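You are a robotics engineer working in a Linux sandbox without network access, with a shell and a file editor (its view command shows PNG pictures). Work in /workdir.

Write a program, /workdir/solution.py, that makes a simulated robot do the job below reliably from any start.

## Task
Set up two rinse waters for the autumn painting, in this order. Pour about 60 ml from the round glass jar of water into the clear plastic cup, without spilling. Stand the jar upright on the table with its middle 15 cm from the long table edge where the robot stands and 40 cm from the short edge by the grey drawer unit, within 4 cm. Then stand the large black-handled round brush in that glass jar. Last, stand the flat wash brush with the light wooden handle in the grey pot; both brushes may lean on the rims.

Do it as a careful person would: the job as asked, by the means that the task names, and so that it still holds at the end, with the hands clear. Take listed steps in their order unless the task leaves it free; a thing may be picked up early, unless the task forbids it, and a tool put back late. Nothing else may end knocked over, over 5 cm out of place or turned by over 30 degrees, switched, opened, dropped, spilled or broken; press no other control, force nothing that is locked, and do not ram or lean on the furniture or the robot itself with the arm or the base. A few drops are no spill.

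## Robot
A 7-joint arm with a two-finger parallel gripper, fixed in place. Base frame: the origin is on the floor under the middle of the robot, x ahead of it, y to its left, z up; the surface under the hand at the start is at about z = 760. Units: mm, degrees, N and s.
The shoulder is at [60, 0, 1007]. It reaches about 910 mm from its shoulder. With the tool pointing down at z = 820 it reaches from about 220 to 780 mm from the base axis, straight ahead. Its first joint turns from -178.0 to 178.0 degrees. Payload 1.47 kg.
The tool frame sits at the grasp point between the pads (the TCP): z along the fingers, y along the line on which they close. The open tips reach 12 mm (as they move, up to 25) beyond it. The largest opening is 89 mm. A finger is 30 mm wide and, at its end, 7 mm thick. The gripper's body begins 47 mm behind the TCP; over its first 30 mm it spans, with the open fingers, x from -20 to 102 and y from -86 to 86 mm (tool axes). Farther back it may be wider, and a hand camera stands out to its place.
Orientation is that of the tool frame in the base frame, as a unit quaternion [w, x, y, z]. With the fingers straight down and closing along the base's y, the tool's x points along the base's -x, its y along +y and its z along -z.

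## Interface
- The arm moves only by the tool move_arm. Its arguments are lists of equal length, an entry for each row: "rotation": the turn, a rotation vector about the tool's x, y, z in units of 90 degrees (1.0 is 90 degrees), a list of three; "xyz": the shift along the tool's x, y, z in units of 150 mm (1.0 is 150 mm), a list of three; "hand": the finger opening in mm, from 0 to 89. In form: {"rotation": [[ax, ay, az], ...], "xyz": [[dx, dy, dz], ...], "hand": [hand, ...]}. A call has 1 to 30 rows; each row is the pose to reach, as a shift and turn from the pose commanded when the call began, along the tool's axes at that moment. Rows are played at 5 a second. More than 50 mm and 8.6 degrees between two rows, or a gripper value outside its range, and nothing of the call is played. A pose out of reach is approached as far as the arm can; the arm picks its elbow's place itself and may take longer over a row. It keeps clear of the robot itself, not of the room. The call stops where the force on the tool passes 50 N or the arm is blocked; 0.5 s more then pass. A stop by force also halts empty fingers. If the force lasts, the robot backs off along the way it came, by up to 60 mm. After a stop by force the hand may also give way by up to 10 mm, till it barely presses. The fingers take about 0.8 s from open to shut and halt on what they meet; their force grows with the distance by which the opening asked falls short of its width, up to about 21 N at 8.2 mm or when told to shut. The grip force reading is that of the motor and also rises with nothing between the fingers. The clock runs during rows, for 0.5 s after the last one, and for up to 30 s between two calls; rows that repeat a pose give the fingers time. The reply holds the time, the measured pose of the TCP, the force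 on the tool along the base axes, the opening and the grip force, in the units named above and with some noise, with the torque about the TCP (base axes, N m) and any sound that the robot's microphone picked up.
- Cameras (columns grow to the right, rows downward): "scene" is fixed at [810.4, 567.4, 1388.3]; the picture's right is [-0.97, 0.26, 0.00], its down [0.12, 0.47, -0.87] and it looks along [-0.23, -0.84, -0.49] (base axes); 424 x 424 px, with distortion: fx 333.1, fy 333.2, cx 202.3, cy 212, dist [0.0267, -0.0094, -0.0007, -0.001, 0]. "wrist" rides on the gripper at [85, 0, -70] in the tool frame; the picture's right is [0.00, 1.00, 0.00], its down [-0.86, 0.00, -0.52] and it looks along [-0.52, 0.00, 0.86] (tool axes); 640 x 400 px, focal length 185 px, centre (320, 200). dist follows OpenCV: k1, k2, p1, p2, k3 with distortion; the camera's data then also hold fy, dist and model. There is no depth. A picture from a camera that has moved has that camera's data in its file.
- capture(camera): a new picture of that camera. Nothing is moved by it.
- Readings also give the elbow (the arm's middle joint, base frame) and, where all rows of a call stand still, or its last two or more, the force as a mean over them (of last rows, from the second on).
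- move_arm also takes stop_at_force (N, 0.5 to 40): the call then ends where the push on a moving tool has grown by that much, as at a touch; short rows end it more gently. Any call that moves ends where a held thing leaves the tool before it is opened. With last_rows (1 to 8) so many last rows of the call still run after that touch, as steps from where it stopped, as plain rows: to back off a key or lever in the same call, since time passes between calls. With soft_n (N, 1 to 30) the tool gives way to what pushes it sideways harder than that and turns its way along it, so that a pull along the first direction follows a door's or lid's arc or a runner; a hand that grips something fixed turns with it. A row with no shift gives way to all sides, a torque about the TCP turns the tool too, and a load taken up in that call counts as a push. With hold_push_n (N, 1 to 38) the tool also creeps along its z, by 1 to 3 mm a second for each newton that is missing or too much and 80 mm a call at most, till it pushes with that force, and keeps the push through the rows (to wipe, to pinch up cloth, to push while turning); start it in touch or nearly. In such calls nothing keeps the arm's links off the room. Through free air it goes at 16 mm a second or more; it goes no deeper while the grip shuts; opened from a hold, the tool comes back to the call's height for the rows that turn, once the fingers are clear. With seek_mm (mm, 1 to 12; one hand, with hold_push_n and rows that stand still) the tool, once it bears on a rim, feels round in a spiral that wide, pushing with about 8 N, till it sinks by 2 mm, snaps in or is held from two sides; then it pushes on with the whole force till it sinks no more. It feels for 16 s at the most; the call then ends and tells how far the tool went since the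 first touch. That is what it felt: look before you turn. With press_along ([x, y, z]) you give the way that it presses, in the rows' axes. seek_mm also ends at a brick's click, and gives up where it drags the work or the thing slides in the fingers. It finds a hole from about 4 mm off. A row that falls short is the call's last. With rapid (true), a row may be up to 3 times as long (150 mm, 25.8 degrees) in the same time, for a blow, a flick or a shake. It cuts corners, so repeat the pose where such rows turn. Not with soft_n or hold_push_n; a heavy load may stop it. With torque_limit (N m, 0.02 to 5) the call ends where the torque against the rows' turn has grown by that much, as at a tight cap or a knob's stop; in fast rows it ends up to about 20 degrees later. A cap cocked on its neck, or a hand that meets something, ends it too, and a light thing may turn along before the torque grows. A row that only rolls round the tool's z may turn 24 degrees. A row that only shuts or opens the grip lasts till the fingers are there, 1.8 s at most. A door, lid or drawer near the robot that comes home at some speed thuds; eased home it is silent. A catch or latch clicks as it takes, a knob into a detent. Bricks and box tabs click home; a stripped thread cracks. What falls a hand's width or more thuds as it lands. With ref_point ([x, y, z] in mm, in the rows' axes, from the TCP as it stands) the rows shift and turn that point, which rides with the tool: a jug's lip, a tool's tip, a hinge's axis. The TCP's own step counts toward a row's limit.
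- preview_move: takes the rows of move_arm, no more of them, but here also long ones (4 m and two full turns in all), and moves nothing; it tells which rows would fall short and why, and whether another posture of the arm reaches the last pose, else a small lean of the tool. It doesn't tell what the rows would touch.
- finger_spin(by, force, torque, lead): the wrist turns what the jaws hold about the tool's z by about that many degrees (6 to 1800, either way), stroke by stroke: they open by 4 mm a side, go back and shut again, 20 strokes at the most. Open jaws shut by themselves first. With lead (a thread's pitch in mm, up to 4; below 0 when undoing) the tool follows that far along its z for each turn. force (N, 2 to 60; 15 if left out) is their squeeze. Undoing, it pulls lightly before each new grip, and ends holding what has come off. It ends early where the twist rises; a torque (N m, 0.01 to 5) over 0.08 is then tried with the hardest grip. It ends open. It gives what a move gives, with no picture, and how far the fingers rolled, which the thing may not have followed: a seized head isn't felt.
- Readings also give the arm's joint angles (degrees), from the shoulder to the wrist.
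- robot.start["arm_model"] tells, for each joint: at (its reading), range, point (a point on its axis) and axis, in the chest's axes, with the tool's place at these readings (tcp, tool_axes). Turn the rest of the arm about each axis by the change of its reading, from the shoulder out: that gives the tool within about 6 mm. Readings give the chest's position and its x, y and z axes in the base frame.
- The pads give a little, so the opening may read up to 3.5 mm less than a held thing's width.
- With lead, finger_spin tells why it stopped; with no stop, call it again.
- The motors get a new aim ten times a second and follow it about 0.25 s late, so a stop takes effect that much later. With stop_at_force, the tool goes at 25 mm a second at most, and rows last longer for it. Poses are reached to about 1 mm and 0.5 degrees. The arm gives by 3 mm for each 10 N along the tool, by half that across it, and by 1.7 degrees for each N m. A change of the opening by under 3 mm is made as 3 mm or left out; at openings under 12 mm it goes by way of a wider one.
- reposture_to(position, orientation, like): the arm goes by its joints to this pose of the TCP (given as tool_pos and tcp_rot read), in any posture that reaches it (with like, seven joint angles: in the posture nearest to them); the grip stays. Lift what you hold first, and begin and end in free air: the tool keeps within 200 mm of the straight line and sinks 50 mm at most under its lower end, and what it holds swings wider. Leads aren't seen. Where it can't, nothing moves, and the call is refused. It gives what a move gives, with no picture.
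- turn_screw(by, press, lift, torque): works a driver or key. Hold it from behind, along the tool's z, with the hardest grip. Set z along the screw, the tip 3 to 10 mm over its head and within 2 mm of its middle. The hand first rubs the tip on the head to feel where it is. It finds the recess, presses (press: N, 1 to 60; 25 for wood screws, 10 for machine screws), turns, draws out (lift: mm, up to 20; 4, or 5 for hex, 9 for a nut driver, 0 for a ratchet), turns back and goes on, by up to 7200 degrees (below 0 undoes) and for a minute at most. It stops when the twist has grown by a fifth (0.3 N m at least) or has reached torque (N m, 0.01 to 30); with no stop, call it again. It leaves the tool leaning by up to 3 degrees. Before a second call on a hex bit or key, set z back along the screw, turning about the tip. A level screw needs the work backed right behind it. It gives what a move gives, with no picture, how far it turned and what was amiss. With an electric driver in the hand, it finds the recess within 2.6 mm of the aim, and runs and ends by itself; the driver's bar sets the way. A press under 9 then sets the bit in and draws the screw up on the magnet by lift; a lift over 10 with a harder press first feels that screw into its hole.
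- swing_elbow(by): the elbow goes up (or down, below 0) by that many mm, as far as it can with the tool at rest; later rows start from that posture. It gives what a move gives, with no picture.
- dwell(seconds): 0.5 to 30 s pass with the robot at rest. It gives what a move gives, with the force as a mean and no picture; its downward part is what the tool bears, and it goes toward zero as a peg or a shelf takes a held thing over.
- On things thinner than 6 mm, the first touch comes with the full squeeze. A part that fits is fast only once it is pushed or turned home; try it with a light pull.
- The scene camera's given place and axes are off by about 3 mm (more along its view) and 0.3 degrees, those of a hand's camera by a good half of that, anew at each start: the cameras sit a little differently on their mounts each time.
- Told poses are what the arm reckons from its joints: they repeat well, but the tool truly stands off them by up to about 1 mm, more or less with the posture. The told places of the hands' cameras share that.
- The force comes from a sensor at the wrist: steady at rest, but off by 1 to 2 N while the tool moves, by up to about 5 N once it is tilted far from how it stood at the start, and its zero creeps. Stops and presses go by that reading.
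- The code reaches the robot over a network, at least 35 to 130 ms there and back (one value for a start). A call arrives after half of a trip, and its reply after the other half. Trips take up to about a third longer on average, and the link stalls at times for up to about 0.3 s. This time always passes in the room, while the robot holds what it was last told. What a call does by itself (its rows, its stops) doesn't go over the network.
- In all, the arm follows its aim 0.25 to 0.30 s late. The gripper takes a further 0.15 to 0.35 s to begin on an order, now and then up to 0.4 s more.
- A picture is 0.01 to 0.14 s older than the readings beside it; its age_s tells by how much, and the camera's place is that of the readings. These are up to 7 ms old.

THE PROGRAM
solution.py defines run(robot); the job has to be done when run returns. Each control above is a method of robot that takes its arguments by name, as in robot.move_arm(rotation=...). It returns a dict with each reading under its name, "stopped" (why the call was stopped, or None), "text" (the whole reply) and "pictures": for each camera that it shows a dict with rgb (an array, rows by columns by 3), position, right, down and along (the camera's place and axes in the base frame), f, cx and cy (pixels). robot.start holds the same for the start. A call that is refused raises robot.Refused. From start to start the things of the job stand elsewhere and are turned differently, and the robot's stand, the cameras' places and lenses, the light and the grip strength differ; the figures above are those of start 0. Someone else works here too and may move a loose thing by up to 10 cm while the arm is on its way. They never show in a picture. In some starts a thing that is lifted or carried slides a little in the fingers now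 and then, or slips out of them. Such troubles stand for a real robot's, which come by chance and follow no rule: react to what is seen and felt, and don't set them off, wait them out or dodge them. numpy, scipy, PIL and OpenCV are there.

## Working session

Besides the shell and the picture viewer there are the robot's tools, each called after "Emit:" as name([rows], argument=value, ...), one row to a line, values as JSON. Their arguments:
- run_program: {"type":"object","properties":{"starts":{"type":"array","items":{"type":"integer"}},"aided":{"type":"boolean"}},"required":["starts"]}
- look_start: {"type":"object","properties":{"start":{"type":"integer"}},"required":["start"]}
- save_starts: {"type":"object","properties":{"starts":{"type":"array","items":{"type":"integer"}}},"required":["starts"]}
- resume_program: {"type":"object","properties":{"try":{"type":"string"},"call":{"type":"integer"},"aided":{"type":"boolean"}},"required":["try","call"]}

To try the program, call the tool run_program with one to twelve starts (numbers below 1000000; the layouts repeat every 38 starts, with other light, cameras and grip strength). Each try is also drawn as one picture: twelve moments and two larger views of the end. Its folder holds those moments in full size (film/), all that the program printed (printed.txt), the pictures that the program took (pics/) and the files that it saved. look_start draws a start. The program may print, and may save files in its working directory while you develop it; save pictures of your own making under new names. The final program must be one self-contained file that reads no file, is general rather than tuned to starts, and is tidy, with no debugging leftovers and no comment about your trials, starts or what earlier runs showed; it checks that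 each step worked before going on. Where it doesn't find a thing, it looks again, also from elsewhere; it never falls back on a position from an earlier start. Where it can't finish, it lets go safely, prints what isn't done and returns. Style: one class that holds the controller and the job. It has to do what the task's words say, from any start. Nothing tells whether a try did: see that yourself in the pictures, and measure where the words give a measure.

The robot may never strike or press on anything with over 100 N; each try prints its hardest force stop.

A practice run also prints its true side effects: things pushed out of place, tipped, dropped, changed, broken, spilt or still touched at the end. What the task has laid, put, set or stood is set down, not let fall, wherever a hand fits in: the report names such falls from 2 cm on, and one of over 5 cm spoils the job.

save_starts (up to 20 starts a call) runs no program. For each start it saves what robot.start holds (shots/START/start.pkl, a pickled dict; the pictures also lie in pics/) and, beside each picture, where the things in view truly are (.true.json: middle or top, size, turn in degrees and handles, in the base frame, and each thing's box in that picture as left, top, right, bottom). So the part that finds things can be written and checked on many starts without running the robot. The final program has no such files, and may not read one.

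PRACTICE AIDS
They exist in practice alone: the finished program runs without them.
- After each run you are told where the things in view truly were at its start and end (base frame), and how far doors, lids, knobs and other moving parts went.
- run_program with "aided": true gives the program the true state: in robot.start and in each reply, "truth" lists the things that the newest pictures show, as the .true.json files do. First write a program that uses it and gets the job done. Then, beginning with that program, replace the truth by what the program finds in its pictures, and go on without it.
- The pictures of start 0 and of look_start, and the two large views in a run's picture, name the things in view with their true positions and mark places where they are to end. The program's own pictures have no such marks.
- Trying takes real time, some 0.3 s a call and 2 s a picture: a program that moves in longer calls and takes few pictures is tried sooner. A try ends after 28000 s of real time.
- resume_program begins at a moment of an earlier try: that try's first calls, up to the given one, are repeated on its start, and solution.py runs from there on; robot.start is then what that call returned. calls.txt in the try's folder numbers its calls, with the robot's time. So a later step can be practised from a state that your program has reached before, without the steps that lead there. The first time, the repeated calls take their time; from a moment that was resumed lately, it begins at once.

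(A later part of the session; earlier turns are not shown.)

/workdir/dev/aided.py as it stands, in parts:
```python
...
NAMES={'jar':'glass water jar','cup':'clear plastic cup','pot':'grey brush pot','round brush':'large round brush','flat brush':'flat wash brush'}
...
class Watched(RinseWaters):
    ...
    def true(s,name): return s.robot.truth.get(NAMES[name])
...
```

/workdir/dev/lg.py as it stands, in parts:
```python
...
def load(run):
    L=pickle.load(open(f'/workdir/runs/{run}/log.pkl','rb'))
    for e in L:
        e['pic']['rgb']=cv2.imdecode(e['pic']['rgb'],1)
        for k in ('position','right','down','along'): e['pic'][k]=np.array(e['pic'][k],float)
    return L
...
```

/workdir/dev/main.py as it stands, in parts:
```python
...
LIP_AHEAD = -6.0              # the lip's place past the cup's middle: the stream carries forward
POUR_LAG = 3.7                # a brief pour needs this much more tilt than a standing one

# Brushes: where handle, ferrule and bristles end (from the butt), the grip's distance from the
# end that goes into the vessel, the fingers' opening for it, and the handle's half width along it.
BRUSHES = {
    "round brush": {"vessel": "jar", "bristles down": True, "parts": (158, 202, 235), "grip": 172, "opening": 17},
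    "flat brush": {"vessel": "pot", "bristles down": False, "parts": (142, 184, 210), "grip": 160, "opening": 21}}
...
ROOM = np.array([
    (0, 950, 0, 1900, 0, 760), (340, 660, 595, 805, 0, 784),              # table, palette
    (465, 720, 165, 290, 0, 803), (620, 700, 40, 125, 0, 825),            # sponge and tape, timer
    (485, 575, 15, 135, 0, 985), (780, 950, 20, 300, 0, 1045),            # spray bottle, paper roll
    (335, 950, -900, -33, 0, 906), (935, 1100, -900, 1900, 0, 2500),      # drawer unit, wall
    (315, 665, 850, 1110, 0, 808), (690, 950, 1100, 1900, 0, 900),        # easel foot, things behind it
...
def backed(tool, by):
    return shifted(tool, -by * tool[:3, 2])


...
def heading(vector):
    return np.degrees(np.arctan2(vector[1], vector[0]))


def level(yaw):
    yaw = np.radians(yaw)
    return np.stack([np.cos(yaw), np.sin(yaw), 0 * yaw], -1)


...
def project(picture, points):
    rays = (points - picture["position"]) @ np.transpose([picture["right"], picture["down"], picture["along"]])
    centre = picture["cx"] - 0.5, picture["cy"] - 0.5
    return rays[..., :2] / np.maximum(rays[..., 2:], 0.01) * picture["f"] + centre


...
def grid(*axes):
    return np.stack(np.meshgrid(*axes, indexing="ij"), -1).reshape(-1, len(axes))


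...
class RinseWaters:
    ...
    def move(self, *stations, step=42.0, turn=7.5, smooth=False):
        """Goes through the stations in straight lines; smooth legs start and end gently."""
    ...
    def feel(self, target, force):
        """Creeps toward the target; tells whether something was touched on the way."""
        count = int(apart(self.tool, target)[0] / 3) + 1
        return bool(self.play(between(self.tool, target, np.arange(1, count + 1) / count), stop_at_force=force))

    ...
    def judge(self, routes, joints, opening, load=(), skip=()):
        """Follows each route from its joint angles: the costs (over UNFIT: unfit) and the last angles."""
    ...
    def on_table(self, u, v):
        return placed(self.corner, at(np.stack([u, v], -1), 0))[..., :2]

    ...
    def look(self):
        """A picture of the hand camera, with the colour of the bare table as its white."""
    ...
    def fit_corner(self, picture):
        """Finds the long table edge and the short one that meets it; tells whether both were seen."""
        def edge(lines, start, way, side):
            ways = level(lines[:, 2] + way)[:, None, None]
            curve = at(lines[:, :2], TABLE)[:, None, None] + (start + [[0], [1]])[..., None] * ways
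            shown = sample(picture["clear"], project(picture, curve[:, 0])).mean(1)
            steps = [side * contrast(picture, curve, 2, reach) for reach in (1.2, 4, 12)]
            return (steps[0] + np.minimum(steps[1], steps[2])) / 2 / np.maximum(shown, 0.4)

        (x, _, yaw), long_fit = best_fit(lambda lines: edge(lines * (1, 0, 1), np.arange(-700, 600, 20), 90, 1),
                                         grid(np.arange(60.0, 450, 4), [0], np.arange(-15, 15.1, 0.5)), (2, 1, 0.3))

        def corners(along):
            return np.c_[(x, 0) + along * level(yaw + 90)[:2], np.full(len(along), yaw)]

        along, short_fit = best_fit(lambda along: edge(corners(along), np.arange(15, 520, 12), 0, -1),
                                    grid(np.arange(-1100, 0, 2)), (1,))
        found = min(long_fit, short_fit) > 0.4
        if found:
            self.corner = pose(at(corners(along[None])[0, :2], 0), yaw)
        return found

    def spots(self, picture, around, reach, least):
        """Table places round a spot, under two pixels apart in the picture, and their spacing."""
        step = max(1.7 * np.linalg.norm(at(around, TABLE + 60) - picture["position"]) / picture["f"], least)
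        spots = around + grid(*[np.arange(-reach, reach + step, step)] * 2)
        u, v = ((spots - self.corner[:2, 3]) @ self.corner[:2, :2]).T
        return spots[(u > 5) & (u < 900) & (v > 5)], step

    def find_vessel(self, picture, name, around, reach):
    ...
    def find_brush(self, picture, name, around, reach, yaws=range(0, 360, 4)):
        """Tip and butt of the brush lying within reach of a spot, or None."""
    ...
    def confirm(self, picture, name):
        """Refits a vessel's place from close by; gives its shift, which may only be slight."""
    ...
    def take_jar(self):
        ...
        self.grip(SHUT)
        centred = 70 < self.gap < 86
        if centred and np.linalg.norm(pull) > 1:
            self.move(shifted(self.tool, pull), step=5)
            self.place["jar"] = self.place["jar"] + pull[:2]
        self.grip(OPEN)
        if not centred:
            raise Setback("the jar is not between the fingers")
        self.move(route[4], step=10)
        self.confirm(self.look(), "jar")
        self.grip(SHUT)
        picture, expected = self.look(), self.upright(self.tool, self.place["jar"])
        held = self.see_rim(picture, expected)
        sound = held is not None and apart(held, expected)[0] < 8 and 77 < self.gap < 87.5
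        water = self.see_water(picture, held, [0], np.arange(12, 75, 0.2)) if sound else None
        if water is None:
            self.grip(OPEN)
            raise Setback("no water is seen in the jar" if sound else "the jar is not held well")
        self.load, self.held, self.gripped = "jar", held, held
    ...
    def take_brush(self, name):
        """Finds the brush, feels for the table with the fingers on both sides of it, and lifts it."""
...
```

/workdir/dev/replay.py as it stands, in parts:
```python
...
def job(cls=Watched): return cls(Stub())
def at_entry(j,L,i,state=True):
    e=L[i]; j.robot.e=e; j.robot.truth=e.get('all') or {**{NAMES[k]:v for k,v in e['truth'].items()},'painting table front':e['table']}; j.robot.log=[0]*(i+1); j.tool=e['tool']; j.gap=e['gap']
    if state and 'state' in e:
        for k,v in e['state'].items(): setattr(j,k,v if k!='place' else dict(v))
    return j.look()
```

```bash
cd /workdir; sed -n 860,1300p dev/main.py
```

```text
        shift, ray = (seen - self.held)[:3, 3], self.camera - self.held[:3, 3]
        return np.linalg.norm(shift - 0.75 * ray * (shift @ ray) / (ray @ ray)) > slack

    def track_jar(self):
        """Follows a slide of the near-upright jar in the fingers; tells whether the hold is still sound."""
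        picture = self.look()
        for _ in range(3 if self.jar_slid(picture, 1.0) else 0):
            held = self.see_rim(picture, self.held)
            water = None if held is None else self.see_water(
                picture, held, np.arange(-20, 20, 0.2), [height_in_jar(self.in_jar)])
            if water is None:
                return False
            jar = self.tool @ held
            self.held = np.linalg.inv(self.tool) @ pose(jar[:3, 3], heading(jar[:3, 1]) - 90, water[0])
        shift, turn = apart(self.held, self.gripped)
        return shift < 14 and turn < 11

    def jar_balls(self, held):
        return [(*placed(held, (0, 0, -depth)), radius) for depth, radius in ((18, 42), (52, 45))]

    def plan_carry(self, joints, held, tails, sequel=None, detours=4):
        """The cost of the best tail, its index, and a way to its first pose that keeps the jar upright."""
        tails, load = np.array(tails), self.jar_balls(held)
        tool = self.links(joints[None])[0][0]
        up = max(CARRY - (tool @ held)[2, 3], 0) * UP
        inward = -level(heading(tool[:3, 3] - self.joint_point[1]))
        lifts = [shifted(tool, up + back * inward - aside * self.corner[:3, 1])
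                 for aside, back in ((0, 0), (110, 50), (0, -60))]
        leads, best = [[lift, lift] for lift in lifts], (np.inf, None, None)
        for patience in (35, 50, 70, 100, 200)[:detours + 1]:
            lead_cost, there = self.judge(leads, joints, 84, load, ["jar"])
            lead, tail = np.divmod(np.arange(len(leads) * len(tails)), len(tails))
            cost, there = self.judge(tails[tail, :1], there[lead], 84, load, ["jar", "cup"])
            cost += lead_cost[lead] + self.judge(tails[tail, 1:], there, OPEN, skip=["jar"])[0]
            tried = set()
            for k in np.argsort(cost):
                if cost[k] > min(2 * best[0], UNFIT) or (len(tried) >= 3 and best[0] < 50):
                    break
                if tail[k] not in tried:
                    tried.add(tail[k])
                    total = (cost[k] + min(sequel(there[k]), UNFIT / 2)) / 2 if sequel else cost[k]
                    if total < best[0]:
                        best = total, tail[k], [*leads[lead[k]], tails[tail[k], 0]]
            if best[0] < patience:
                break
            spots = self.random.uniform([100, 250, -130], [520, 750, 130], (9, 3))
            leads = [[lifts[k % 3], pose(at(self.on_table(u, v), CARRY + 30), heading(self.on_table(u, v)) + turn)
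                      @ np.linalg.inv(held)] for k, (u, v, turn) in enumerate(spots)]
        return best

    def plan_pour(self, joints, held):
        """The plan for the way to the cup, with a pouring side from which the jar's place can be reached."""
        parking = self.park_tails(held, [self.on_table(*PARK)])
        return self.plan_carry(joints, held, self.pour_tails(held),
                               lambda joints: self.plan_carry(joints, held, parking, detours=0)[0])

    def carry(self, plan):
        """Carries the jar as planned; gives the index of the plan's tail."""
        _, index, way = plan
        if way is None:
            raise Setback("no clear way was found for the jar")
        self.move(*way, step=34, turn=6, smooth=True)
        return index

    def park_tail(self, held, xy, yaw):
        down = pose(at(xy, TABLE + JAR_H), yaw) @ np.linalg.inv(held)
        away = shifted(backed(down, 70), 25 * UP)
        return [shifted(down, (CARRY - TABLE - JAR_H) * UP), down, away, shifted(away, 110 * UP)]

    def park_tails(self, held, spots):
        return [self.park_tail(held, xy, yaw) for xy in spots for yaw in SIDES]

    def room_at(self, spots):
        """Free room between a jar at each of the spots and the other vessels."""
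        return np.min([np.linalg.norm(spots - self.place[name], axis=1) - BULK[name][0] - 44
                       for name in ("cup", "pot")], 0)

    def set_jar_down(self, spots):
        """Stands the jar on one of the spots, lets go and draws the hand back."""
        index = self.carry(self.plan_carry(self.joints, self.held, self.park_tails(self.held, spots)))
        xy, yaw = spots[index // len(SIDES)], SIDES[index % len(SIDES)]
        self.track_jar()
        _, down, away, clear = self.park_tail(self.held, xy, yaw)
        self.move(shifted(down, 14 * UP), step=34, turn=6, smooth=True)
        if not self.feel(shifted(down, -12 * UP), 2.0) or self.tool[2, 3] > down[2, 3] + 12:
            raise Setback("the jar did not come to stand on the table")
        self.place["jar"] = xy
        self.release(OPEN)
        self.move(away, step=20)
        self.move(clear)

    def set_jar_aside(self):
        """Stands the jar on a free part of the table, away from its final place."""
        spots = self.on_table(*grid((110, 150, 190), np.arange(250, 800, 30)).T)
        off_goal = np.linalg.norm(spots - self.on_table(*PARK), axis=1)
        merit = np.minimum(self.room_at(spots), 110) - off_goal / 20 - UNFIT * (off_goal < 70)
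        self.set_jar_down(spots[np.argsort(self.random.uniform(0, 15 + 10 * self.tries, len(spots)) - merit)[:5]])

    def park_jar(self):
        """Stands the jar at its place, as far from a crowding vessel as the tolerance lets it."""
        goal = self.on_table(*PARK)
        if "jar" in self.place and np.linalg.norm(self.place["jar"] - goal) < 30:
            return
        if self.load != "jar" or self.tries > 1:
            self.let_go()
            self.take_jar()
        offsets = np.r_[[[0, 0]], 20 * level(np.arange(0, 360, 30))[:, :2]]
        self.set_jar_down([goal + offsets[np.argmax(np.minimum(self.room_at(goal + offsets), 22))]])
        self.confirm(self.look(), "jar")

    # ---------------------------------------------------------------- pouring

    def pouring(self, held, yaw, tilt, back=0.0):
        """The tool's pose with the jar tilted and its lip over the cup."""
        jar, ahead = pose(yaw=yaw, tilt=tilt), LIP_AHEAD - back
        lip = at(self.place["cup"], TABLE + CUP_H + lip_height(tilt, ahead)) + ahead * level(yaw)
        return shifted(jar, lip - JAR_R * jar[:3, 0]) @ np.linalg.inv(held)

    def pour_tails(self, held):
        return [[shifted(self.pouring(held, yaw, 0), 25 * UP)]
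                + [self.pouring(held, yaw, tilt) for tilt in (30, 58, 88)] for yaw in SIDES]

    def tilting(self, yaw, start, end, rate):
        count = int(np.ceil(abs(end - start) * 5 / rate))
        return [self.pouring(self.held, yaw, tilt) for tilt in np.linspace(start, end, count + 1)[1:]]

    def water_in_cup(self, picture):
        """How much water the cup holds, seen from above, or None where no water line shows."""
        def score(waters):
            rings = ring(cup_bore(waters[:, 0]), waters[:, 0], 72)
            return contrast(picture, rings + at(waters[:, 1:] + self.place["cup"], TABLE)[:, None, None], 0)

        offsets = np.arange(-3, 3.1, 1)
        water, fit = best_fit(score, grid(np.arange(4, 70, 2), offsets, offsets), (1, 0.5, 0.5))
        return max(volume(cup_bore, 6.5, water[0]), 0.0) if fit > 0.17 else None

    def dosed(self):
        return self.in_cup > DOSE - 5

    def pour(self, yaw, slack):
        """Pours most of the dose and tops it up as the water line in the cup demands.

        Begins and ends with the jar upright; ends early where the jar slides in the fingers."""
        rest = min(50.0, tilt_that_keeps(self.in_jar) - 12)
        swing = np.linspace(0, rest, 13)
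        self.move(*[shifted(self.pouring(self.held, yaw, tilt, 8), (25 + tilt / 2) * UP) for tilt in swing], turn=4.5)
        picture = self.look()
        self.confirm(picture, "cup")
        for _ in range(0 if self.jar_slid(picture, slack) else 5):
            self.move(self.pouring(self.held, yaw, rest, 8), step=12, turn=3)
            picture = self.look()
            self.confirm(picture, "cup")
            seen = self.water_in_cup(picture) or 0.0
            self.in_jar, self.in_cup = self.in_jar + self.in_cup - seen, seen
            if self.dosed() or self.jar_slid(picture, slack):
                break
            onset = tilt_that_keeps(self.in_jar) + POUR_LAG
            more = tilt_that_keeps(self.in_jar + seen - (DOSE if seen > 20 else FIRST_DOSE)) + POUR_LAG - onset
            end = (self.steepest or onset) + more
            if end > min(onset + more + 10, 100):
                raise Setback("no water arrives in the cup")
            self.steepest = end
            self.move(self.pouring(self.held, yaw, rest), step=6)
            self.follow(self.tilting(yaw, rest, end, 10) + [self.pouring(self.held, yaw, end)] * 6
                        + self.tilting(yaw, end, rest, 35))
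        self.move(*[shifted(self.pouring(self.held, yaw, tilt, 8), 25 * UP) for tilt in swing[::-1]], step=12, turn=4.5)

    def fill_cup(self):
        if self.load != "jar":
            self.take_jar()
        yaw = SIDES[self.carry(self.plan_pour(self.joints, self.held))]
        for slack in (1.3, 1.5, 1.8, 2.5, 3.5):
            if not self.track_jar():
                self.set_jar_aside()
                raise Setback("the jar slid too far in the fingers")
            self.pour(yaw, slack)
            if self.dosed():
                return
        raise Setback("the cup does not fill")

    def right_jar(self):
        """Takes the held jar up to the carrying height and turns it upright."""
        jar = self.tool @ self.held
        up = max(CARRY - jar[2, 3], 0) * UP
        straight = pose(jar[:3, 3] + up, heading(jar[:3, 1]) - 90) @ np.linalg.inv(self.held)
        self.move(shifted(self.tool, up / 2), straight, step=20, turn=4)

    # ---------------------------------------------------------------- the brushes

    def brush_grasps(self, name, tip, butt):
        """Ways to pick up a lying brush: costs, routes, and the brush's pose in the tool frame.

        A brush's frame sits at the end that goes down into the vessel, with z along the brush."""
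        costs, routes, holds = [], [], []
        ends = (tip, butt) if BRUSHES[name]["bristles down"] else (butt, tip)
        for penalty, (low, high) in ((0, ends), (30, ends[::-1])):
            brush = pose(at(low, TABLE + 6), heading(high - low), 90)
            for lean, cant in grid((10, 3, 20), (0, -7, 7, -14, 14, -22, 22)):
                sin, cos = np.sin(np.radians(lean)), np.cos(np.radians(lean))
                hold = pose((0, 0, BRUSHES[name]["grip"]), cant, 90 + lean)
                hold = backed(hold, (25 * cos + 15 * sin - 4.5) / cos + abs(cant) / 5)
                grasp = brush @ hold
                inward = -level(heading(grasp[:3, 3] - self.joint_point[1]))
                far = np.clip(np.linalg.norm(grasp[:2, 3]) - 600, 0, 140)
                costs.append(penalty + abs(lean - 10) / 2 + cant ** 2 / 16)
                routes.append([shifted(grasp, 270 * UP + far * inward),
                               shifted(backed(grasp, 60), 65 * UP + far / 5 * inward), backed(grasp, 30), grasp])
                holds.append(np.linalg.inv(hold))
        return np.array(costs), routes, holds

    def take_brush(self, name):
        """Finds the brush, feels for the table with the fingers on both sides of it, and lifts it."""
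        ends, narrow = self.search(name), BRUSHES[name]["opening"]
        costs, routes, holds = self.brush_grasps(name, *ends)
        self.rise()
        self.grip(narrow)
        best = self.prepare(routes, costs, narrow)
        for k in (1, 2):
            self.move(routes[best][k])
            yaws = heading(ends[0] - ends[1]) + np.arange(-20, 21, 2)
            seen = self.find_brush(self.look(), name, ends.mean(0), 150, yaws)
            if seen is None or np.linalg.norm(seen - ends, axis=1).max() > 15:
                raise Setback(f"the {name} is not where it was")
            ends = seen
            routes = self.brush_grasps(name, *ends)[1]
        grasp = routes[best][3]
        self.move(backed(grasp, 12), step=15)
        for opening in (narrow - 3, SHUT):
            self.feel(backed(grasp, -9), 3.0)
            self.move(backed(self.tool, 0.8))
            if opening == SHUT and self.tool[2, 3] > grasp[2, 3] + 5:
                raise Setback(f"the fingers did not get down beside the {name}")
            self.grip(opening)
        if not 4 < self.gap < 14:
            raise Setback(f"the {name} is not in the fingers")
        self.load, self.held = name, np.linalg.inv(self.tool) @ grasp @ holds[best]
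        self.way_back = routes[best]
        self.move(*routes[best][2::-1], step=30)

    def brush_balls(self):
        return [(*placed(self.held, (0, 0, along)), 7) for along in (0, 45, 90, 220)]

    def stand_route(self, vessel, yaw):
        """The way to put the held brush into the vessel so that it leans toward that heading.

        It starts with the brush far aslant, so that the camera sees the vessel beside it."""
        floor, foot, lean = SEATS[vessel]
        middle = at(self.place[vessel], TABLE + floor)

        def brush(out, up, tilt):
            return pose(middle - out * level(yaw) + up * UP, yaw, tilt) @ np.linalg.inv(self.held)

        seated = brush(foot, 0, lean)
        over = brush(-4, BULK[vessel][1] + 22 - middle[2], lean - 10)
        outlook = shifted(brush(165, BULK[vessel][1] + 75 - middle[2], 62), 75 * level(yaw + 90))
        return [outlook, over, brush(foot / 2, 40, lean - 8),
                shifted(seated, 9 * pose(yaw=yaw, tilt=lean)[:3, 2]), seated, shifted(backed(seated, 45), 15 * UP)]

    def within_rim(self, vessel, yaw):
        """Whether the vessel's rim is seen on both sides of the brush that is held into it."""
        picture = self.look()
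        rim = ring(JAR_R + 0.6, JAR_H - 1.4, 72) if vessel == "jar" else ring(POT_R + 1, POT_H - 1, 72)
        shifts = at(grid(*[np.arange(-7, 7.1, 0.35)] * 2), 0)[:, None, None]
        sides = [placed(pose(at(self.place[vessel], TABLE), yaw), rim[:, side] + shifts)
                 for side in (slice(11, 21), slice(52, 62))]
        return min(outline(picture, side).max() for side in sides) > 0.37

    def brush_stands(self, name):
        """Whether the brush is seen leaning in its vessel, either end down."""
        vessel, length = BRUSHES[name]["vessel"], BRUSHES[name]["parts"][2]
        floor, foot, lean = SEATS[vessel]
        for yaw in (0, 60, -60):
            picture = self.view(self.place[vessel], 400, 85, yaw)
            self.confirm(picture, vessel)
            like = brush_colour(picture, name)

            def score(leans):
                sides = level(leans[:, 0])
                ways = sides * np.sin(np.radians(leans[:, 1:2])) + UP * np.cos(np.radians(leans[:, 1:2]))
                feet = (at(self.place[vessel], TABLE + floor - 4) - (foot + 5) * sides
                        + leans[:, 2:] * level(leans[:, 0] + 90))
                return np.maximum(brush_score(picture, like, name, feet, ways),
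                                  brush_score(picture, like, name, feet + length * ways, -ways))

            leans = grid(np.arange(0, 360, 2), lean + np.arange(-6, 13, 3), np.arange(-18, 19, 3))
            if best_fit(score, leans, (1, 1, 1))[1] > 0.5:
                return True
        return False

    def stand_brush(self, name):
        """Lowers the brush into its vessel till it rests on the floor by the rim, and lets go."""
        vessel = BRUSHES[name]["vessel"]
        if self.load != name:
            by_vessel = name in self.lying and np.linalg.norm(self.lying[name] - self.place[vessel]) < 100
            if by_vessel and self.brush_stands(name):
                return
            self.take_brush(name)
        headings = range(-180, 180, 15)
        routes = [self.stand_route(vessel, yaw) for yaw in headings]
        yaw = headings[self.prepare(routes, 0, 30, load=self.brush_balls())]
        self.confirm(self.look(), vessel)
        route = self.stand_route(vessel, yaw)
        self.move(route[1], step=25, turn=6)
        self.move(*route[2:4], step=20, turn=4)
        if not self.within_rim(vessel, yaw) and self.tries < 4:
            raise Setback(f"the {vessel} is not seen round the {name}")
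        self.feel(between(route[3], route[4], [1.8])[0], 1.2)
        self.release(32)
        self.lying[name] = self.place[vessel]
        self.move(route[5], step=15)
        if not self.brush_stands(name):
            raise Setback(f"the {name} is not seen standing in the {vessel}")

    def lay_brush_back(self):
        self.prepare([self.way_back[:3]], 0, self.gap, load=self.brush_balls())
        self.move(*self.way_back[1:3], step=25)
        self.feel(backed(self.way_back[3], -9), 3.0)
        self.release(BRUSHES[self.load]["opening"])
        self.move(*self.way_back[2::-1], step=30)

    # ---------------------------------------------------------------- the job

    def recover(self):
        """Gets the hand, and what it holds, back into free air."""
        if self.load == "jar":
            self.right_jar()
        elif self.load:
            self.rise()
        else:
            if self.hand == SHUT:
                self.grip(OPEN if self.gap > 40 else NARROW)
            self.rise(60)

    def attempt(self, *steps, tries=6):
        """Runs the steps, starting over after a setback; tells whether they worked."""
        for number in range(tries):
            self.tries = number
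            try:
                if number:
                    self.recover()
                for step in steps:
                    step()
                return True
            except (Setback, self.robot.Refused) as setback:
                print("Setback:", setback)
        return False

    def let_go(self):
        if self.load == "jar":
            self.set_jar_aside()
        elif self.load:
            self.lay_brush_back()

    def run(self):
        steps = [("find the table, the cup and the pot", self.survey),
                 ("pour about 60 ml into the cup", self.fill_cup),
                 ("stand the jar at its place", self.park_jar),
                 ("stand the round brush in the jar", self.park_jar, lambda: self.stand_brush("round brush")),
                 ("stand the flat brush in the pot", lambda: self.stand_brush("flat brush"))]
        while steps and self.attempt(*steps[0][1:]):
            steps.pop(0)
        if steps:
            self.attempt(self.recover, self.let_go, self.recover, tries=3)
            print("Not done:", "; ".join(step[0] for step in steps))
        else:
            print(f"Done, with about {self.in_cup:.0f} ml in the cup.")


def run(robot):
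    RinseWaters(robot).run()
```

```bash
cd /workdir; cat dev/aided.py; cat dev/replay.py; cat dev/lg.py; cat dev/allfake.sh; python3 dev/lg.py 013_start34 | head -40
```

```text
import numpy as np, pickle, os, sys, time, traceback
import main
from main import *
np.set_printoptions(precision=1,suppress=True,linewidth=170)
NAMES={'jar':'glass water jar','cup':'clear plastic cup','pot':'grey brush pot','round brush':'large round brush','flat brush':'flat wash brush'}
class Spy:
    def __init__(s,robot):
        s._r=robot; s.start=robot.start; s.Refused=robot.Refused; s.truth={}; s.log=[]; s.eat(robot.start); s.owner=None; s.n=0; s.t=0; s.reply=robot.start; s.calls=[]
    def eat(s,r):
        for t in r.get('truth') or []: s.truth[t['name']]=t
    def __getattr__(s,name):
        def f(**kw):
            r=getattr(s._r,name)(**kw); s.eat(r); s.n+=1
            o=s.owner
            fr=sys._getframe(1); tag=[]
            while fr and len(tag)<7:
                if fr.f_code.co_filename.endswith('main.py'): tag.append(fr.f_code.co_name)
                fr=fr.f_back
            if name=='capture':
                pic=r['pictures'].get(kw['camera'])
                if pic: s.log.append(dict(n=s.n,cam=kw['camera'],tag=tag,pic=pic,tool=o.tool.copy(),gap=o.gap,hand=o.hand,reply={k:v for k,v in s.reply.items() if k not in('pictures','truth')},truth={k:dict(s.truth[v]) for k,v in NAMES.items() if v in s.truth},all=dict(s.truth),fresh=[t['name'] for t in r.get('truth') or []],table=s.truth.get('painting table front'),
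                    state=dict(camera=o.camera,in_jar=o.in_jar,corner=o.corner,place=dict(o.place),load=o.load,held=o.held,gripped=o.gripped)))
            else:
                s.reply=r; s.t=r['t']; s.calls.append((s.n,tag,{k:v for k,v in r.items() if k not in('pictures','truth')}))
                if r.get('stopped') and 'as much as was asked' not in r['stopped']: print('  !! call',s.n,tag[:4],r['stopped'])
            if r.get('sound'): print('  sound',s.n,r['sound'])
            return r
        return f
FITS=[]
_bf=main.best_fit
def bf(*a):
    r=_bf(*a); FITS.append(r[1]); return r
main.best_fit=bf
class Watched(RinseWaters):
    """the real program; prints how its findings compare with the truth"""
    def say(s,*a): print(*[round(float(x),1) if isinstance(x,(float,np.floating)) else x for x in a],end='; ',flush=True)
    def true(s,name): return s.robot.truth.get(NAMES[name])
    def fit_corner(s,p):
        ok=super().fit_corner(p); T=s.robot.truth.get('painting table front')
        if not ok: s.say('NO corner',np.round(FITS[-2:],2).tolist())
        elif T and (s.camera!=CAMERA).any(): s.say('corner',s.corner[:2,3]-(T['top'][0]-135,T['top'][1]-885),'%.1f'%heading(s.corner[:3,0]),'%.2f %.2f'%tuple(FITS[-2:]))
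        return ok
    def fit_camera(s,p): super().fit_camera(p); s.say('cam',s.camera-CAMERA,'%.2f'%FITS[-1])
    def find_vessel(s,p,name,around,reach):
        r=super().find_vessel(p,name,around,reach); t=s.true(name)
        e=None if r is None else np.linalg.norm(r-t['centre'][:2]) if t else -1
        if r is None or e>3 or FITS[-1]<.42 or reach>200 or s.load in BRUSHES: s.say(name,'#%d'%(len(s.robot.log)-1),e,'%.2f'%FITS[-1])
        return r
    def find_brush(s,p,name,*a):
        r=super().find_brush(p,name,*a); t=s.true(name)
        if r is not None and t:
            d=r.mean(0)-t['centre'][:2]; w=level(t['yaw'])[:2]
            s.say(name[:5],'#%d'%(len(s.robot.log)-1),np.array([d@w,d@w[::-1]*(1) if 0 else d[1]*w[0]-d[0]*w[1],wrapped(heading(r[0]-r[1])-t['yaw'])]),'%.2f'%FITS[-2])
        else: s.say(name[:5],'#%d'%(len(s.robot.log)-1),r is not None,'%.2f'%FITS[-2])
        return r
    def take_jar(s): super().take_jar(); s.say('\nin jar',s.in_jar,'pitch %.0f'%np.degrees(np.arcsin(-s.tool[2,2])),'g%.1f'%s.gap)
    def water_in_cup(s,p): r=super().water_in_cup(p); s.say('IN CUP',r,'%.2f'%FITS[-1],'after',s.steepest); return r
    def jar_slid(s,p,k):
        r=super().jar_slid(p,k)
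        if r: s.say('SLID #%d g%.1f'%(len(s.robot.log)-1,s.gap),'%.2f'%FITS[-1])
        return r
    def track_jar(s):
        r=super().track_jar(); t=s.true('jar'); J=s.tool@s.held; d=apart(s.held,s.gripped)
        if d[0]>0 or not r or FITS[-1]<.45: s.say('track',r,'%.1f/%.1f'%d,'tilt %.1f/%s'%(np.degrees(np.arccos(min(J[2,2],1))),t and t['tilt']),'g%.1f'%s.gap,'%.2f'%FITS[-1])
        return r
    def within_rim(s,*a):
        r=super().within_rim(*a); r or s.say('NOT WITHIN #%d'%(len(s.robot.log)-1)); return r
    def brush_stands(s,name): r=super().brush_stands(name); s.say('stands',r,'%.2f'%FITS[-1],'\n'); return r
    def attempt(s,*a,**k):
        r=super().attempt(*a,**k); s.say('[n%d t%.0f]'%(s.robot.n,s.robot.t)); return r
class Dump(Watched):
    """the whole job, then empties the cup on the table"""
    brushes=True
    def stand_brush(s,name):
        if s.brushes: super().stand_brush(name)
    def run(s):
        super().run(); s.tries=0; xy=s.place['cup']; routes=[]
        for yaw in SIDES:
            g=pointing(at(xy,TABLE+72)-4*level(yaw),yaw,25); up=shifted(g,60*UP)
            routes.append([shifted(backed(g,150),160*UP),shifted(backed(g,110),40*UP),backed(g,60),g,up,up@pose(tilt=-60),shifted(up@pose(tilt=-115),40*UP)])
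        s.rise(); s.grip(OPEN); r=routes[s.prepare(routes,0,OPEN,skip=['cup'])]
        s.move(*r[1:4],step=25); s.grip(SHUT); s.move(*r[4:],step=25); s.note(s.robot.dwell(seconds=2))
class PourDump(Dump):
    brushes=False
def run(robot,cls=Watched):
    spy=Spy(robot); job=cls(spy); spy.owner=job
    try: job.run()
    except Exception: traceback.print_exc(file=sys.stdout)
    finally:
        if spy.log:
            import cv2
            for e in spy.log: e['pic']=dict(e['pic'],rgb=cv2.imencode('.png',e['pic']['rgb'])[1])
            pickle.dump(spy.log,open('log.pkl','wb')); pickle.dump(spy.calls,open('calls.pkl','wb'))
    return job
from aided import *
import lg,kin
class Stub:
    Refused=KeyError
    def __init__(s): s.start=kin.load(0); s.truth={}; s.log=[]
    def capture(s,camera): return {'pictures':{'wrist':s.e['pic']}}
def job(cls=Watched): return cls(Stub())
def at_entry(j,L,i,state=True):
    e=L[i]; j.robot.e=e; j.robot.truth=e.get('all') or {**{NAMES[k]:v for k,v in e['truth'].items()},'painting table front':e['table']}; j.robot.log=[0]*(i+1); j.tool=e['tool']; j.gap=e['gap']
    if state and 'state' in e:
        for k,v in e['state'].items(): setattr(j,k,v if k!='place' else dict(v))
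    return j.look()
import pickle,sys,cv2,numpy as np
np.set_printoptions(precision=1,suppress=True,linewidth=170)
def load(run):
    L=pickle.load(open(f'/workdir/runs/{run}/log.pkl','rb'))
    for e in L:
        e['pic']['rgb']=cv2.imdecode(e['pic']['rgb'],1)
        for k in ('position','right','down','along'): e['pic'][k]=np.array(e['pic'][k],float)
    return L
def sheet(L,idx,cols=3,scale=1,out='/workdir/m.png'):
    ims=[]
    for i in idx:
        im=np.zeros((400,640,3),np.uint8); r=L[i]['pic']['rgb'][:400,:,::-1]; im[:,:r.shape[1]]=r
        im=cv2.resize(im,None,fx=scale,fy=scale,interpolation=cv2.INTER_CUBIC if scale>1 else cv2.INTER_AREA); cv2.putText(im,f"{i} n{L[i]['n']} {L[i]['tag'][1]}",(4,14),0,.5,(0,0,255)); ims.append(im)
    while len(ims)%cols: ims.append(ims[0]*0)
    cv2.imwrite(out,np.vstack([np.hstack(ims[i:i+cols]) for i in range(0,len(ims),cols)]))
if __name__=='__main__':
    L=load(sys.argv[1])
    if len(sys.argv)>2: sheet(L,[int(a) for a in sys.argv[4:]],int(sys.argv[2]),float(sys.argv[3]))
    else:
        prev={}
        for i,e in enumerate(L):
            ch=[]
            for k,t in e['truth'].items():
                v=(tuple(t['centre']),t.get('yaw'),t.get('tilt'))
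                if prev.get(k)!=v: ch.append(f"{k} {np.array(v[0])} y{v[1]:.0f} t{v[2]}")
                prev[k]=v
            print(i,e['n'],'t%.0f'%e['reply']['t'],e['tag'][1],e['tool'][:3,3].round(),'gap',e['gap'],'|','; '.join(ch))
#!/bin/bash
export OMP_NUM_THREADS=1
python3 fake.py $(seq 0 2 37) > /tmp/fa.txt 2>&1 &
python3 fake.py $(seq 1 2 37) > /tmp/fb.txt 2>&1
wait
cat /tmp/fa.txt /tmp/fb.txt | awk -v L=$1 '/^start/{s=$2} /FAILED|Setback|Error|File|Not done|tight/{print s,$0} /carry/{if($4>L)print s,$0} /cpu/{c=c" "$2} END{print c}' | cut -c1-170
0 1 t0 survey [ 390.  -28. 1172.] gap 88.8 | jar [935.  84. 808.] y120 t0; cup [235. 218. 808.] y-24 t0; pot [ 408. -142.  820.] y-90 t0; round brush [517. 425. 766.] y82 t0; flat brush [ 577. -139.  766.] y-86 t0
1 3 t8 survey [ 400. -150. 1150.] gap 88.8 | 
2 5 t16 view [ 299. -208. 1077.] gap 88.8 | 
3 7 t22 view [ 235.  392. 1076.] gap 88.8 | 
4 9 t28 view [ 635.  246. 1064.] gap 88.8 | 
5 12 t61 take_jar [828. 106. 912.] gap 88.8 | 
6 14 t63 take_jar [882.  95. 871.] gap 88.8 | 
7 16 t65 take_jar [931.  84. 840.] gap 88.8 | 
8 21 t70 take_jar [931.  84. 819.] gap 88.8 | 
9 23 t73 take_jar [931.  84. 818.] gap 85.1 | 
10 28 t90 track_jar [195. 240. 951.] gap 85.1 | jar [199. 238. 941.] y102 t0
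11 30 t94 pour [175. 250. 962.] gap 85.1 | jar [170. 252. 952.] y91 t50
12 32 t96 pour [176. 252. 913.] gap 85.1 | jar [171. 255. 902.] y90 t50
13 36 t104 pour [177. 252. 913.] gap 85.1 | jar [172. 255. 903.] y91 t50
14 40 t112 pour [177. 251. 913.] gap 85.1 | jar [172. 254. 902.] y90 t50
15 45 t127 track_jar [342.  94. 956.] gap 81.5 | jar [339.  90. 934.] y9 t1
16 51 t136 park_jar [ 373.  148. 1002.] gap 88.8 | jar [341.  90. 808.] y9 t0
17 54 t140 view [ 384.  390. 1027.] gap 88.8 | 
18 59 t150 view [ 331.  650. 1063.] gap 88.8 | 
19 63 t160 take_brush [494. 354. 913.] gap 16.5 | 
20 65 t162 take_brush [502. 360. 819.] gap 16.5 | 
21 75 t177 stand_brush [ 413.   72. 1033.] gap 9.5 | round brush [434. 102. 987.] y60 t28
22 78 t182 within_rim [316.  54. 944.] gap 9.5 | round brush [320.  55. 884.] y60 t63
23 85 t193 view [ 255.  129. 1105.] gap 88.8 | round brush [325.  63. 865.] y60 t56
24 87 t198 view [ 420. -186. 1027.] gap 88.8 | 
25 92 t207 take_brush [ 579. -208.  913.] gap 20.4 | 
26 94 t209 take_brush [ 582. -204.  818.] gap 20.4 | 
27 104 t224 stand_brush [ 488. -154. 1051.] gap 9.2 | flat brush [ 510. -116. 1000.] y-120 t29
28 107 t228 within_rim [ 385. -178.  931.] gap 9.2 | flat brush [ 392. -166.  864.] y-120 t58
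29 114 t241 view [ 357. -223. 1105.] gap 88.5 | flat brush [ 399. -160.  854.] y-119 t54
```

View /workdir/start0/pics/000_scene.png

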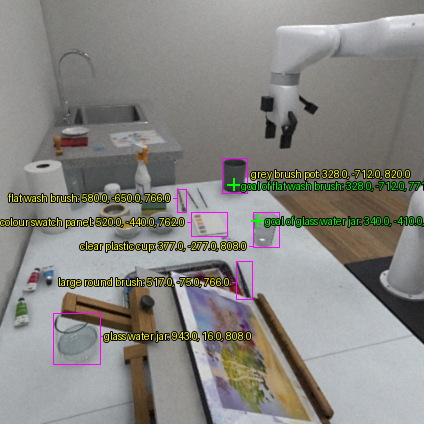

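```bash
cd /workdir/dev; cat > t4.py <<'E'
from replay import *
import cv2,sys
run,i=sys.argv[1],int(sys.argv[2]); name=sys.argv[3]+' brush'
L=lg.load(run); j=job(Watched); p=at_entry(j,L,i)
spot=j.on_table(*SEARCH[name][0])
r=j.find_brush(p,name,spot,330); print(r, None if r is None else ((r-j.corner[:2,3])@j.corner[:2,:2]))
im=cv2.resize(p['rgb'][:,:,::-1].copy(),None,fx=2,fy=2,interpolation=cv2.INTER_CUBIC)
if r is not None:
    q=project(p,at(r,TABLE+5))*2+.5
    cv2.circle(im,tuple(q[0].astype(int)),4,(0,0,255)); cv2.circle(im,tuple(q[1].astype(int)),4,(0,255,0))
cv2.imwrite('/workdir/m.png',im)
E
python3 t4.py 013_start34 17 round; grep -n "" ../runs/013_start34/printed.txt | head -20; python3 - <<'E'
import json,glob,numpy as np
for s in range(38):
    T={}
    for f in glob.glob(f'/workdir/shots/{s}/pics/*.true.json')+glob.glob(f'/workdir/shots/{s}/*.true.json'):
        d=json.load(open(f)); d=d if isinstance(d,list) else d.get('things',d)
        for t in d: T[t['name']]=t
    t=T.get('painting table front')
    if not t: print(s,'-'); continue
    c=np.array(t['top'][:2])-(135,885)
    print(s,*[f"{k[:10]} {(np.array(T[k]['centre'][:2])-c).round()} {T[k].get('yaw',0):.0f}" if k in T else k[:5]+' -' for k in ('large round brush','flat wash brush')],sep=' | ')
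E
```

```text
round #17 [ 226.6    2.4 -173.1] 0.83; [[543.8 532.2]
 [548.5 767.2]] [[ 351.   842.5]
 [ 353.9 1077.4]]
1:cam [-0.8  2.   1.6] 0.68; corner [-3.7 -2.5] -0.4 0.69 0.84; pot #3 0.4 0.63; cup #3 1.9 0.51; [n7 t22]; jar #4 1.0 0.52; 
2:in jar 152.3 pitch 28 g85.1; IN CUP None 0.13 after None; IN CUP 52.1 0.47 after 74.2; IN CUP 70.3 0.51 after 75.6; [n41 t116]; SLID #15 g81.5 0.62; track True 13.2/1.8 tilt 1.6/1 g81.5 0.64; [n51 t136]; round #17 [ 226.6    2.4 -173.1] 0.83; Setback: no clear way was found
3:round #18 [-1.1 -1.  -0.5] 0.90; round #19 [-1.3 -0.9 -0.1] 0.94; round #20 [ 4.1 -0.8 -0. ] 0.83; jar #21 1.1 0.63; stands True 0.74 
4:; [n85 t193]; flat  #24 [ 1.1 -0.1  0.3] 0.98; flat  #25 [1.6 0.2 0.4] 0.98; flat  #26 [2.  0.1 0.4] 0.86; pot #27 3.2 0.58; stands True 0.86 
5:; [n114 t241]; Done, with about 70 ml in the cup.
0 | large roun [327. 730.] 82 | flat wash  [390. 155.] 86
1 | large roun [327. 730.] 82 | flat wash  [258. 238.] -89
2 | large roun [327. 730.] 82 | flat wash  [408. 154.] 104
3 | large roun [327. 730.] 82 | flat wash  [390. 155.] 86
4 | large roun [327. 730.] 82 | flat wash  [390. 155.] 86
5 | large roun [327. 730.] 82 | flat wash  [390. 155.] 86
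6 | large roun [327. 730.] 82 | flat wash  [395.  84.] 80
7 | large roun [327. 730.] 82 | flat wash  [391.  92.] -87
8 | large roun [327. 730.] 82 | flat wash  [390. 155.] 86
9 | large roun [327. 730.] 82 | flat wash  [390. 155.] 86
10 | large roun [327. 730.] 82 | flat wash  [390. 155.] 86
11 | large roun [327. 730.] 82 | flat wash  [407. 179.] -89
12 | large roun [327. 730.] 82 | flat wash  [390. 155.] 86
13 | large roun [327. 730.] 82 | flat wash  [257.   9.] -1
14 | large roun [327. 730.] 82 | flat wash  [376. 130.] 89
15 | large roun [327. 730.] 82 | flat wash  [390. 155.] 86
16 | large roun [327. 730.] 82 | flat wash  [409. 131.] -78
17 | large roun [327. 730.] 82 | flat wash  [252.  96.] -90
18 | large roun [327. 730.] 82 | flat wash  [417. 177.] -84
19 | large roun [327. 730.] 82 | flat wash  [413.  96.] -102
20 | large roun [327. 730.] 82 | flat wash  [405. 160.] 103
21 | large roun [327. 730.] 82 | flat wash  [390. 155.] 86
22 | large roun [327. 730.] 82 | flat wash  [391. 117.] -81
23 | large roun [327. 730.] 82 | flat wash  [413. 243.] 92
24 | large roun [327. 730.] 82 | flat wash  [390. 155.] 86
25 | large roun [327. 730.] 82 | flat wash  [253. 252.] 95
26 | large roun [327. 730.] 82 | flat wash  [390. 155.] 86
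27 | large roun [327. 730.] 82 | flat wash  [342.   6.] -179
28 | large roun [327. 730.] 82 | flat wash  [390. 155.] 86
29 | large roun [327. 730.] 82 | flat wash  [413. 137.] 95
30 | large roun [327. 730.] 82 | flat wash  [390. 155.] 86
31 | large roun [327. 730.] 82 | flat wash  [390. 155.] 86
32 | large roun [327. 730.] 82 | flat wash  [390. 155.] 86
33 | large roun [327. 730.] 82 | flat wash  [390. 155.] 86
34 | large roun [327. 730.] 82 | flat wash  [387. 166.] -86
35 | large roun [327. 730.] 82 | flat wash  [419. 134.] 93
36 | large roun [327. 730.] 82 | flat wash  [415. 111.] 90
37 | large roun [327. 730.] 82 | flat wash  [390. 155.] 86
```

View /workdir/m.png

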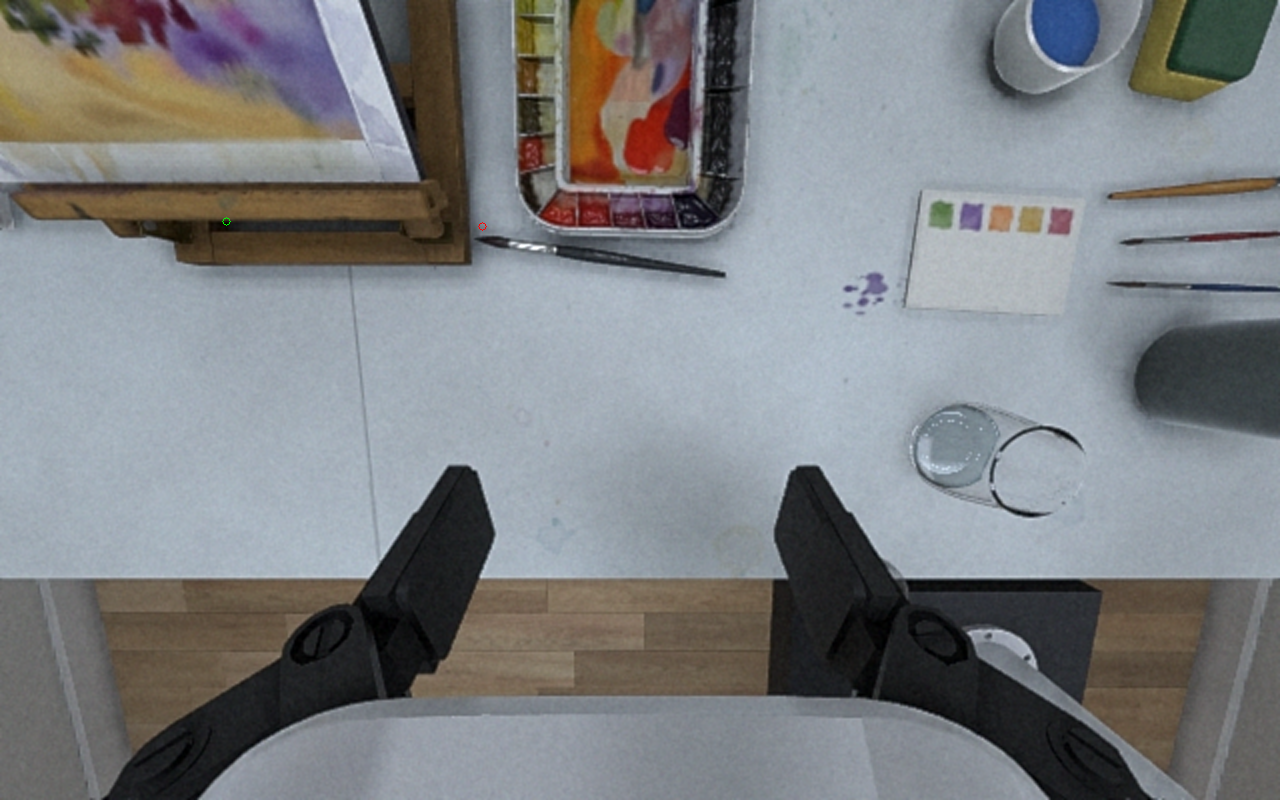

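```bash
cd /workdir/dev; cp main.py main_v2.py; python3 - <<'E'
s=open('main.py').read()
def rep(a,b):
    global s
    assert s.count(a)==1,(s.count(a),a)
    s=s.replace(a,b)
rep('''        """Table places round a spot, under two pixels apart in the picture, and their spacing."""''',
    '''        """Bare table places round a spot, under two pixels apart in the picture, and their spacing."""''')
rep('''        return spots[(u > 5) & (u < 900) & (v > 5)], step
''','''        bare = (u > 0) & (u < 900) & (v > 0)
        for u0, u1, v0, v1, _, _ in ROOM[1:]:
            bare &= np.minimum(np.minimum(u - u0, u1 - u), np.minimum(v - v0, v1 - v)) < 15
        return spots[bare], step
''')
rep('''found = min(long_fit, short_fit) > 0.4''','''found = long_fit > 0.4 and short_fit > 0.33''')
rep('''        self.move(route[4], step=10)
        self.confirm(self.look(), "jar")
''','''        self.move(route[4], step=10)
''')
rep('''            end = (self.steepest or onset) + more
''','''            end = self.steepest + max(more - TOP_UP_LEAD, 0.3) if self.steepest and seen > 20 else (
                self.steepest or onset) + more
''')
rep('''POUR_LAG = 3.7                # a brief pour needs this much more tilt than a standing one
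''','''POUR_LAG = 3.7                # a brief pour needs this much more tilt than a standing one
TOP_UP_LEAD = 1.3             # a repeated pour runs on as if it were this much steeper
''')
rep('''            for lean, cant in grid((10, 3, 20), (0, -7, 7, -14, 14, -22, 22)):''',
    '''            for lean, cant in grid((0, 4, 9), (0, -7, 7, -14, 14, -22, 22)):''')
rep('''(25 * cos + 15 * sin - 4.5) / cos''','''(25 * cos + 15 * sin - 5.5) / cos''')
rep('''costs.append(penalty + abs(lean - 10) / 2 + cant ** 2 / 16)''','''costs.append(penalty + 1.5 * lean + cant ** 2 / 12)''')
rep('''            self.feel(backed(grasp, -9), 3.0)
            self.move(backed(self.tool, 0.8))
''','''            self.feel(backed(grasp, -9), 3.0)
''')
open('main.py','w').write(s)
E
cat fake.py; cat ../runs/013_start*/printed.txt | grep -o "IN CUP [^;]*" | head -40
```

```text
import sys,time,traceback
from aided import *
import kin
class Fake:
    class Refused(Exception): pass
    def __init__(s,k,jitter=None):
        s.start=dict(kin.load(k)); s.tr=kin.truth(k)
        if jitter: jitter(s.tr)
        s.m=RinseWaters(s); s.q=np.array(s.start['joint angles']); s.gap=89; s.t=0; s.minroom=1e3
    def rep(s,stopped=None):
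        T=s.m.links(s.q[None])[0][0]; x,y,z,w=Rotation.from_matrix(T[:3,:3]).as_quat()
        return {'t':s.t,'tool_pos':T[:3,3],'tcp_rot':[w,x,y,z],'joint angles':s.q,'finger_gap':s.gap,'stopped':stopped}
    def move_arm(s,rotation,xyz,hand,stop_at_force=None):
        T0=s.m.links(s.q[None])[0][0]; prev=T0
        for r,p in zip(rotation,xyz):
            L=pose(np.array(p)*150); L[:3,:3]=Rotation.from_rotvec(np.array(r)*np.pi/2).as_matrix(); T=T0@L
            d,a=apart(prev,T); assert d<50 and a<8.6,(d,a)
            for U in between(prev,T,[.5,1]): s.q=s.m.solve(s.q[None],U[None],3)[0][0]
            prev=T; s.t+=.2
        s.t+=.5
        if hand[-1]==0 and s.gap==89: s.gap=82
        elif hand[-1]==0 and s.gap<50: s.gap=9
        elif hand[-1]>0: s.gap=hand[-1]
        return s.rep('as much as was asked' if stop_at_force else None)
    def reposture_to(s,position,orientation,like): s.q=np.array(like); s.t+=4; return s.rep()
class Blind(RinseWaters):
    pours=0
    def look(s): return None
    def fit_camera(s,p): pass
    def fit_corner(s,p):
        T=s.robot.tr['painting table front']['top']; s.corner=pose((T[0]-135,T[1]-885,0)); return True
    def find_vessel(s,p,name,*a):
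        if name=='jar' and 'jar' in s.place: return s.place['jar']
        return np.array(s.robot.tr[NAMES[name]]['centre'][:2])
    def find_brush(s,p,name,*a):
        t=s.robot.tr[NAMES[name]]; c=np.array(t['centre'][:2]); w=level(t['yaw'])[:2]*BRUSHES[name]['parts'][2]/2
        return np.array([c+w,c-w])
    def see_rim(s,p,held): return held
    def within_rim(s,*a): return True
    def see_water(s,p,*a): return 0,37.5
    def water_in_cup(s,p): s.pours+=1; return [None,47,60][min(s.pours-1,2)]
    def brush_stands(s,name): s.view(s.place[BRUSHES[name]['vessel']],400,85,0); return not s.tries
    def judge(s,*a,**k):
        r=super().judge(*a,**k); return r
    def carry(s,plan):
        print('  carry',sys._getframe(1).f_code.co_name,'cost %.0f'%plan[0],plan[1] is not None and SIDES[plan[1]%len(SIDES)]); return super().carry(plan)
    def move(s,*st,**k):
        super().move(*st,**k)
        load=s.jar_balls(s.held) if s.load=='jar' else ()
        c=s.clearance(s.joints[None],s.gap,(),['jar','cup','pot'])[0]
        fr=sys._getframe(1).f_code.co_name
        if c<6 and fr not in('take_brush',): print('  tight',fr,'room %.0f'%c)
        if fr=='take_jar' and k.get('step')==16 and k.get('smooth'): print('  grasp pitch %.0f held'%np.degrees(np.arcsin(-s.tool[2,2])),s.held[:3,3])
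if __name__=='__main__':
    for k in map(int,sys.argv[1:]):
        t=time.time(); print('start',k); f=Fake(k)
        try: Blind(f).run()
        except Exception as e: print('FAILED',repr(e)); traceback.print_exc(limit=-2)
        print('   cpu %.1f sim %.0f'%(time.time()-t,f.t))
IN CUP None 0.08 after None
IN CUP 50.6 0.53 after 73.9
IN CUP 68.0 0.57 after 75.5
IN CUP None 0.10 after None
IN CUP 51.1 0.45 after 73.9
IN CUP 67.8 0.54 after 75.4
IN CUP None 0.11 after None
IN CUP 35.8 0.49 after 71.7
IN CUP 35.2 0.48 after 71.7
IN CUP 60.8 0.52 after 75.7
IN CUP None 0.13 after None
IN CUP 52.1 0.47 after 74.2
IN CUP 70.3 0.51 after 75.6
IN CUP None 0.04 after None
IN CUP 54.0 0.46 after 74.4
IN CUP 69.1 0.47 after 75.5
```

```bash
cd /workdir/dev; python3 - <<'E'
s=open('main.py').read()
a='''            end = self.steepest + max(more - TOP_UP_LEAD, 0.3) if self.steepest and seen > 20 else (
                self.steepest or onset) + more
'''
assert a in s
s=s.replace(a,'''            end = self.steepest + max(more - TOP_UP_LEAD, 0.3) if self.steepest else onset + more
''')
open('main.py','w').write(s)
s=open('fake.py').read()
s=s.replace('''    def judge(s,*a,**k):
        r=super().judge(*a,**k); return r
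''','''    def take_brush(s,name):
        super().take_brush(name); B=s.tool@s.held; t=s.robot.tr[NAMES[name]]; T=s.tool
        rev=(B[:2,2]@level(t['yaw'])[:2]>0)==BRUSHES[name]['bristles down']
        h=np.linalg.inv(s.held); lean=np.degrees(np.arcsin(-h[2,2])); cant=heading(h[:3,2])
        if rev or abs(lean)>1 or abs(cant)>1: print('  brush',name,'REVERSED' if rev else '','lean %.0f cant %.0f'%(lean,cant))
''')
open('fake.py','w').write(s)
s=open('allfake.sh').read().replace('|tight/','|tight|brush /')
open('allfake.sh','w').write(s)
E
python3 t4.py 013_start34 17 round; time ./allfake.sh 60
```

```text
round #17 [-0.4 -0.9 -0.5] 0.92; [[535.3 540.7]
 [500.4 308.3]] [[342.5 850.9]
 [309.4 618.2]]
Still running in the background as job /tmp/bash_jobs.1000/db10c851b71b (pid 4643).
```

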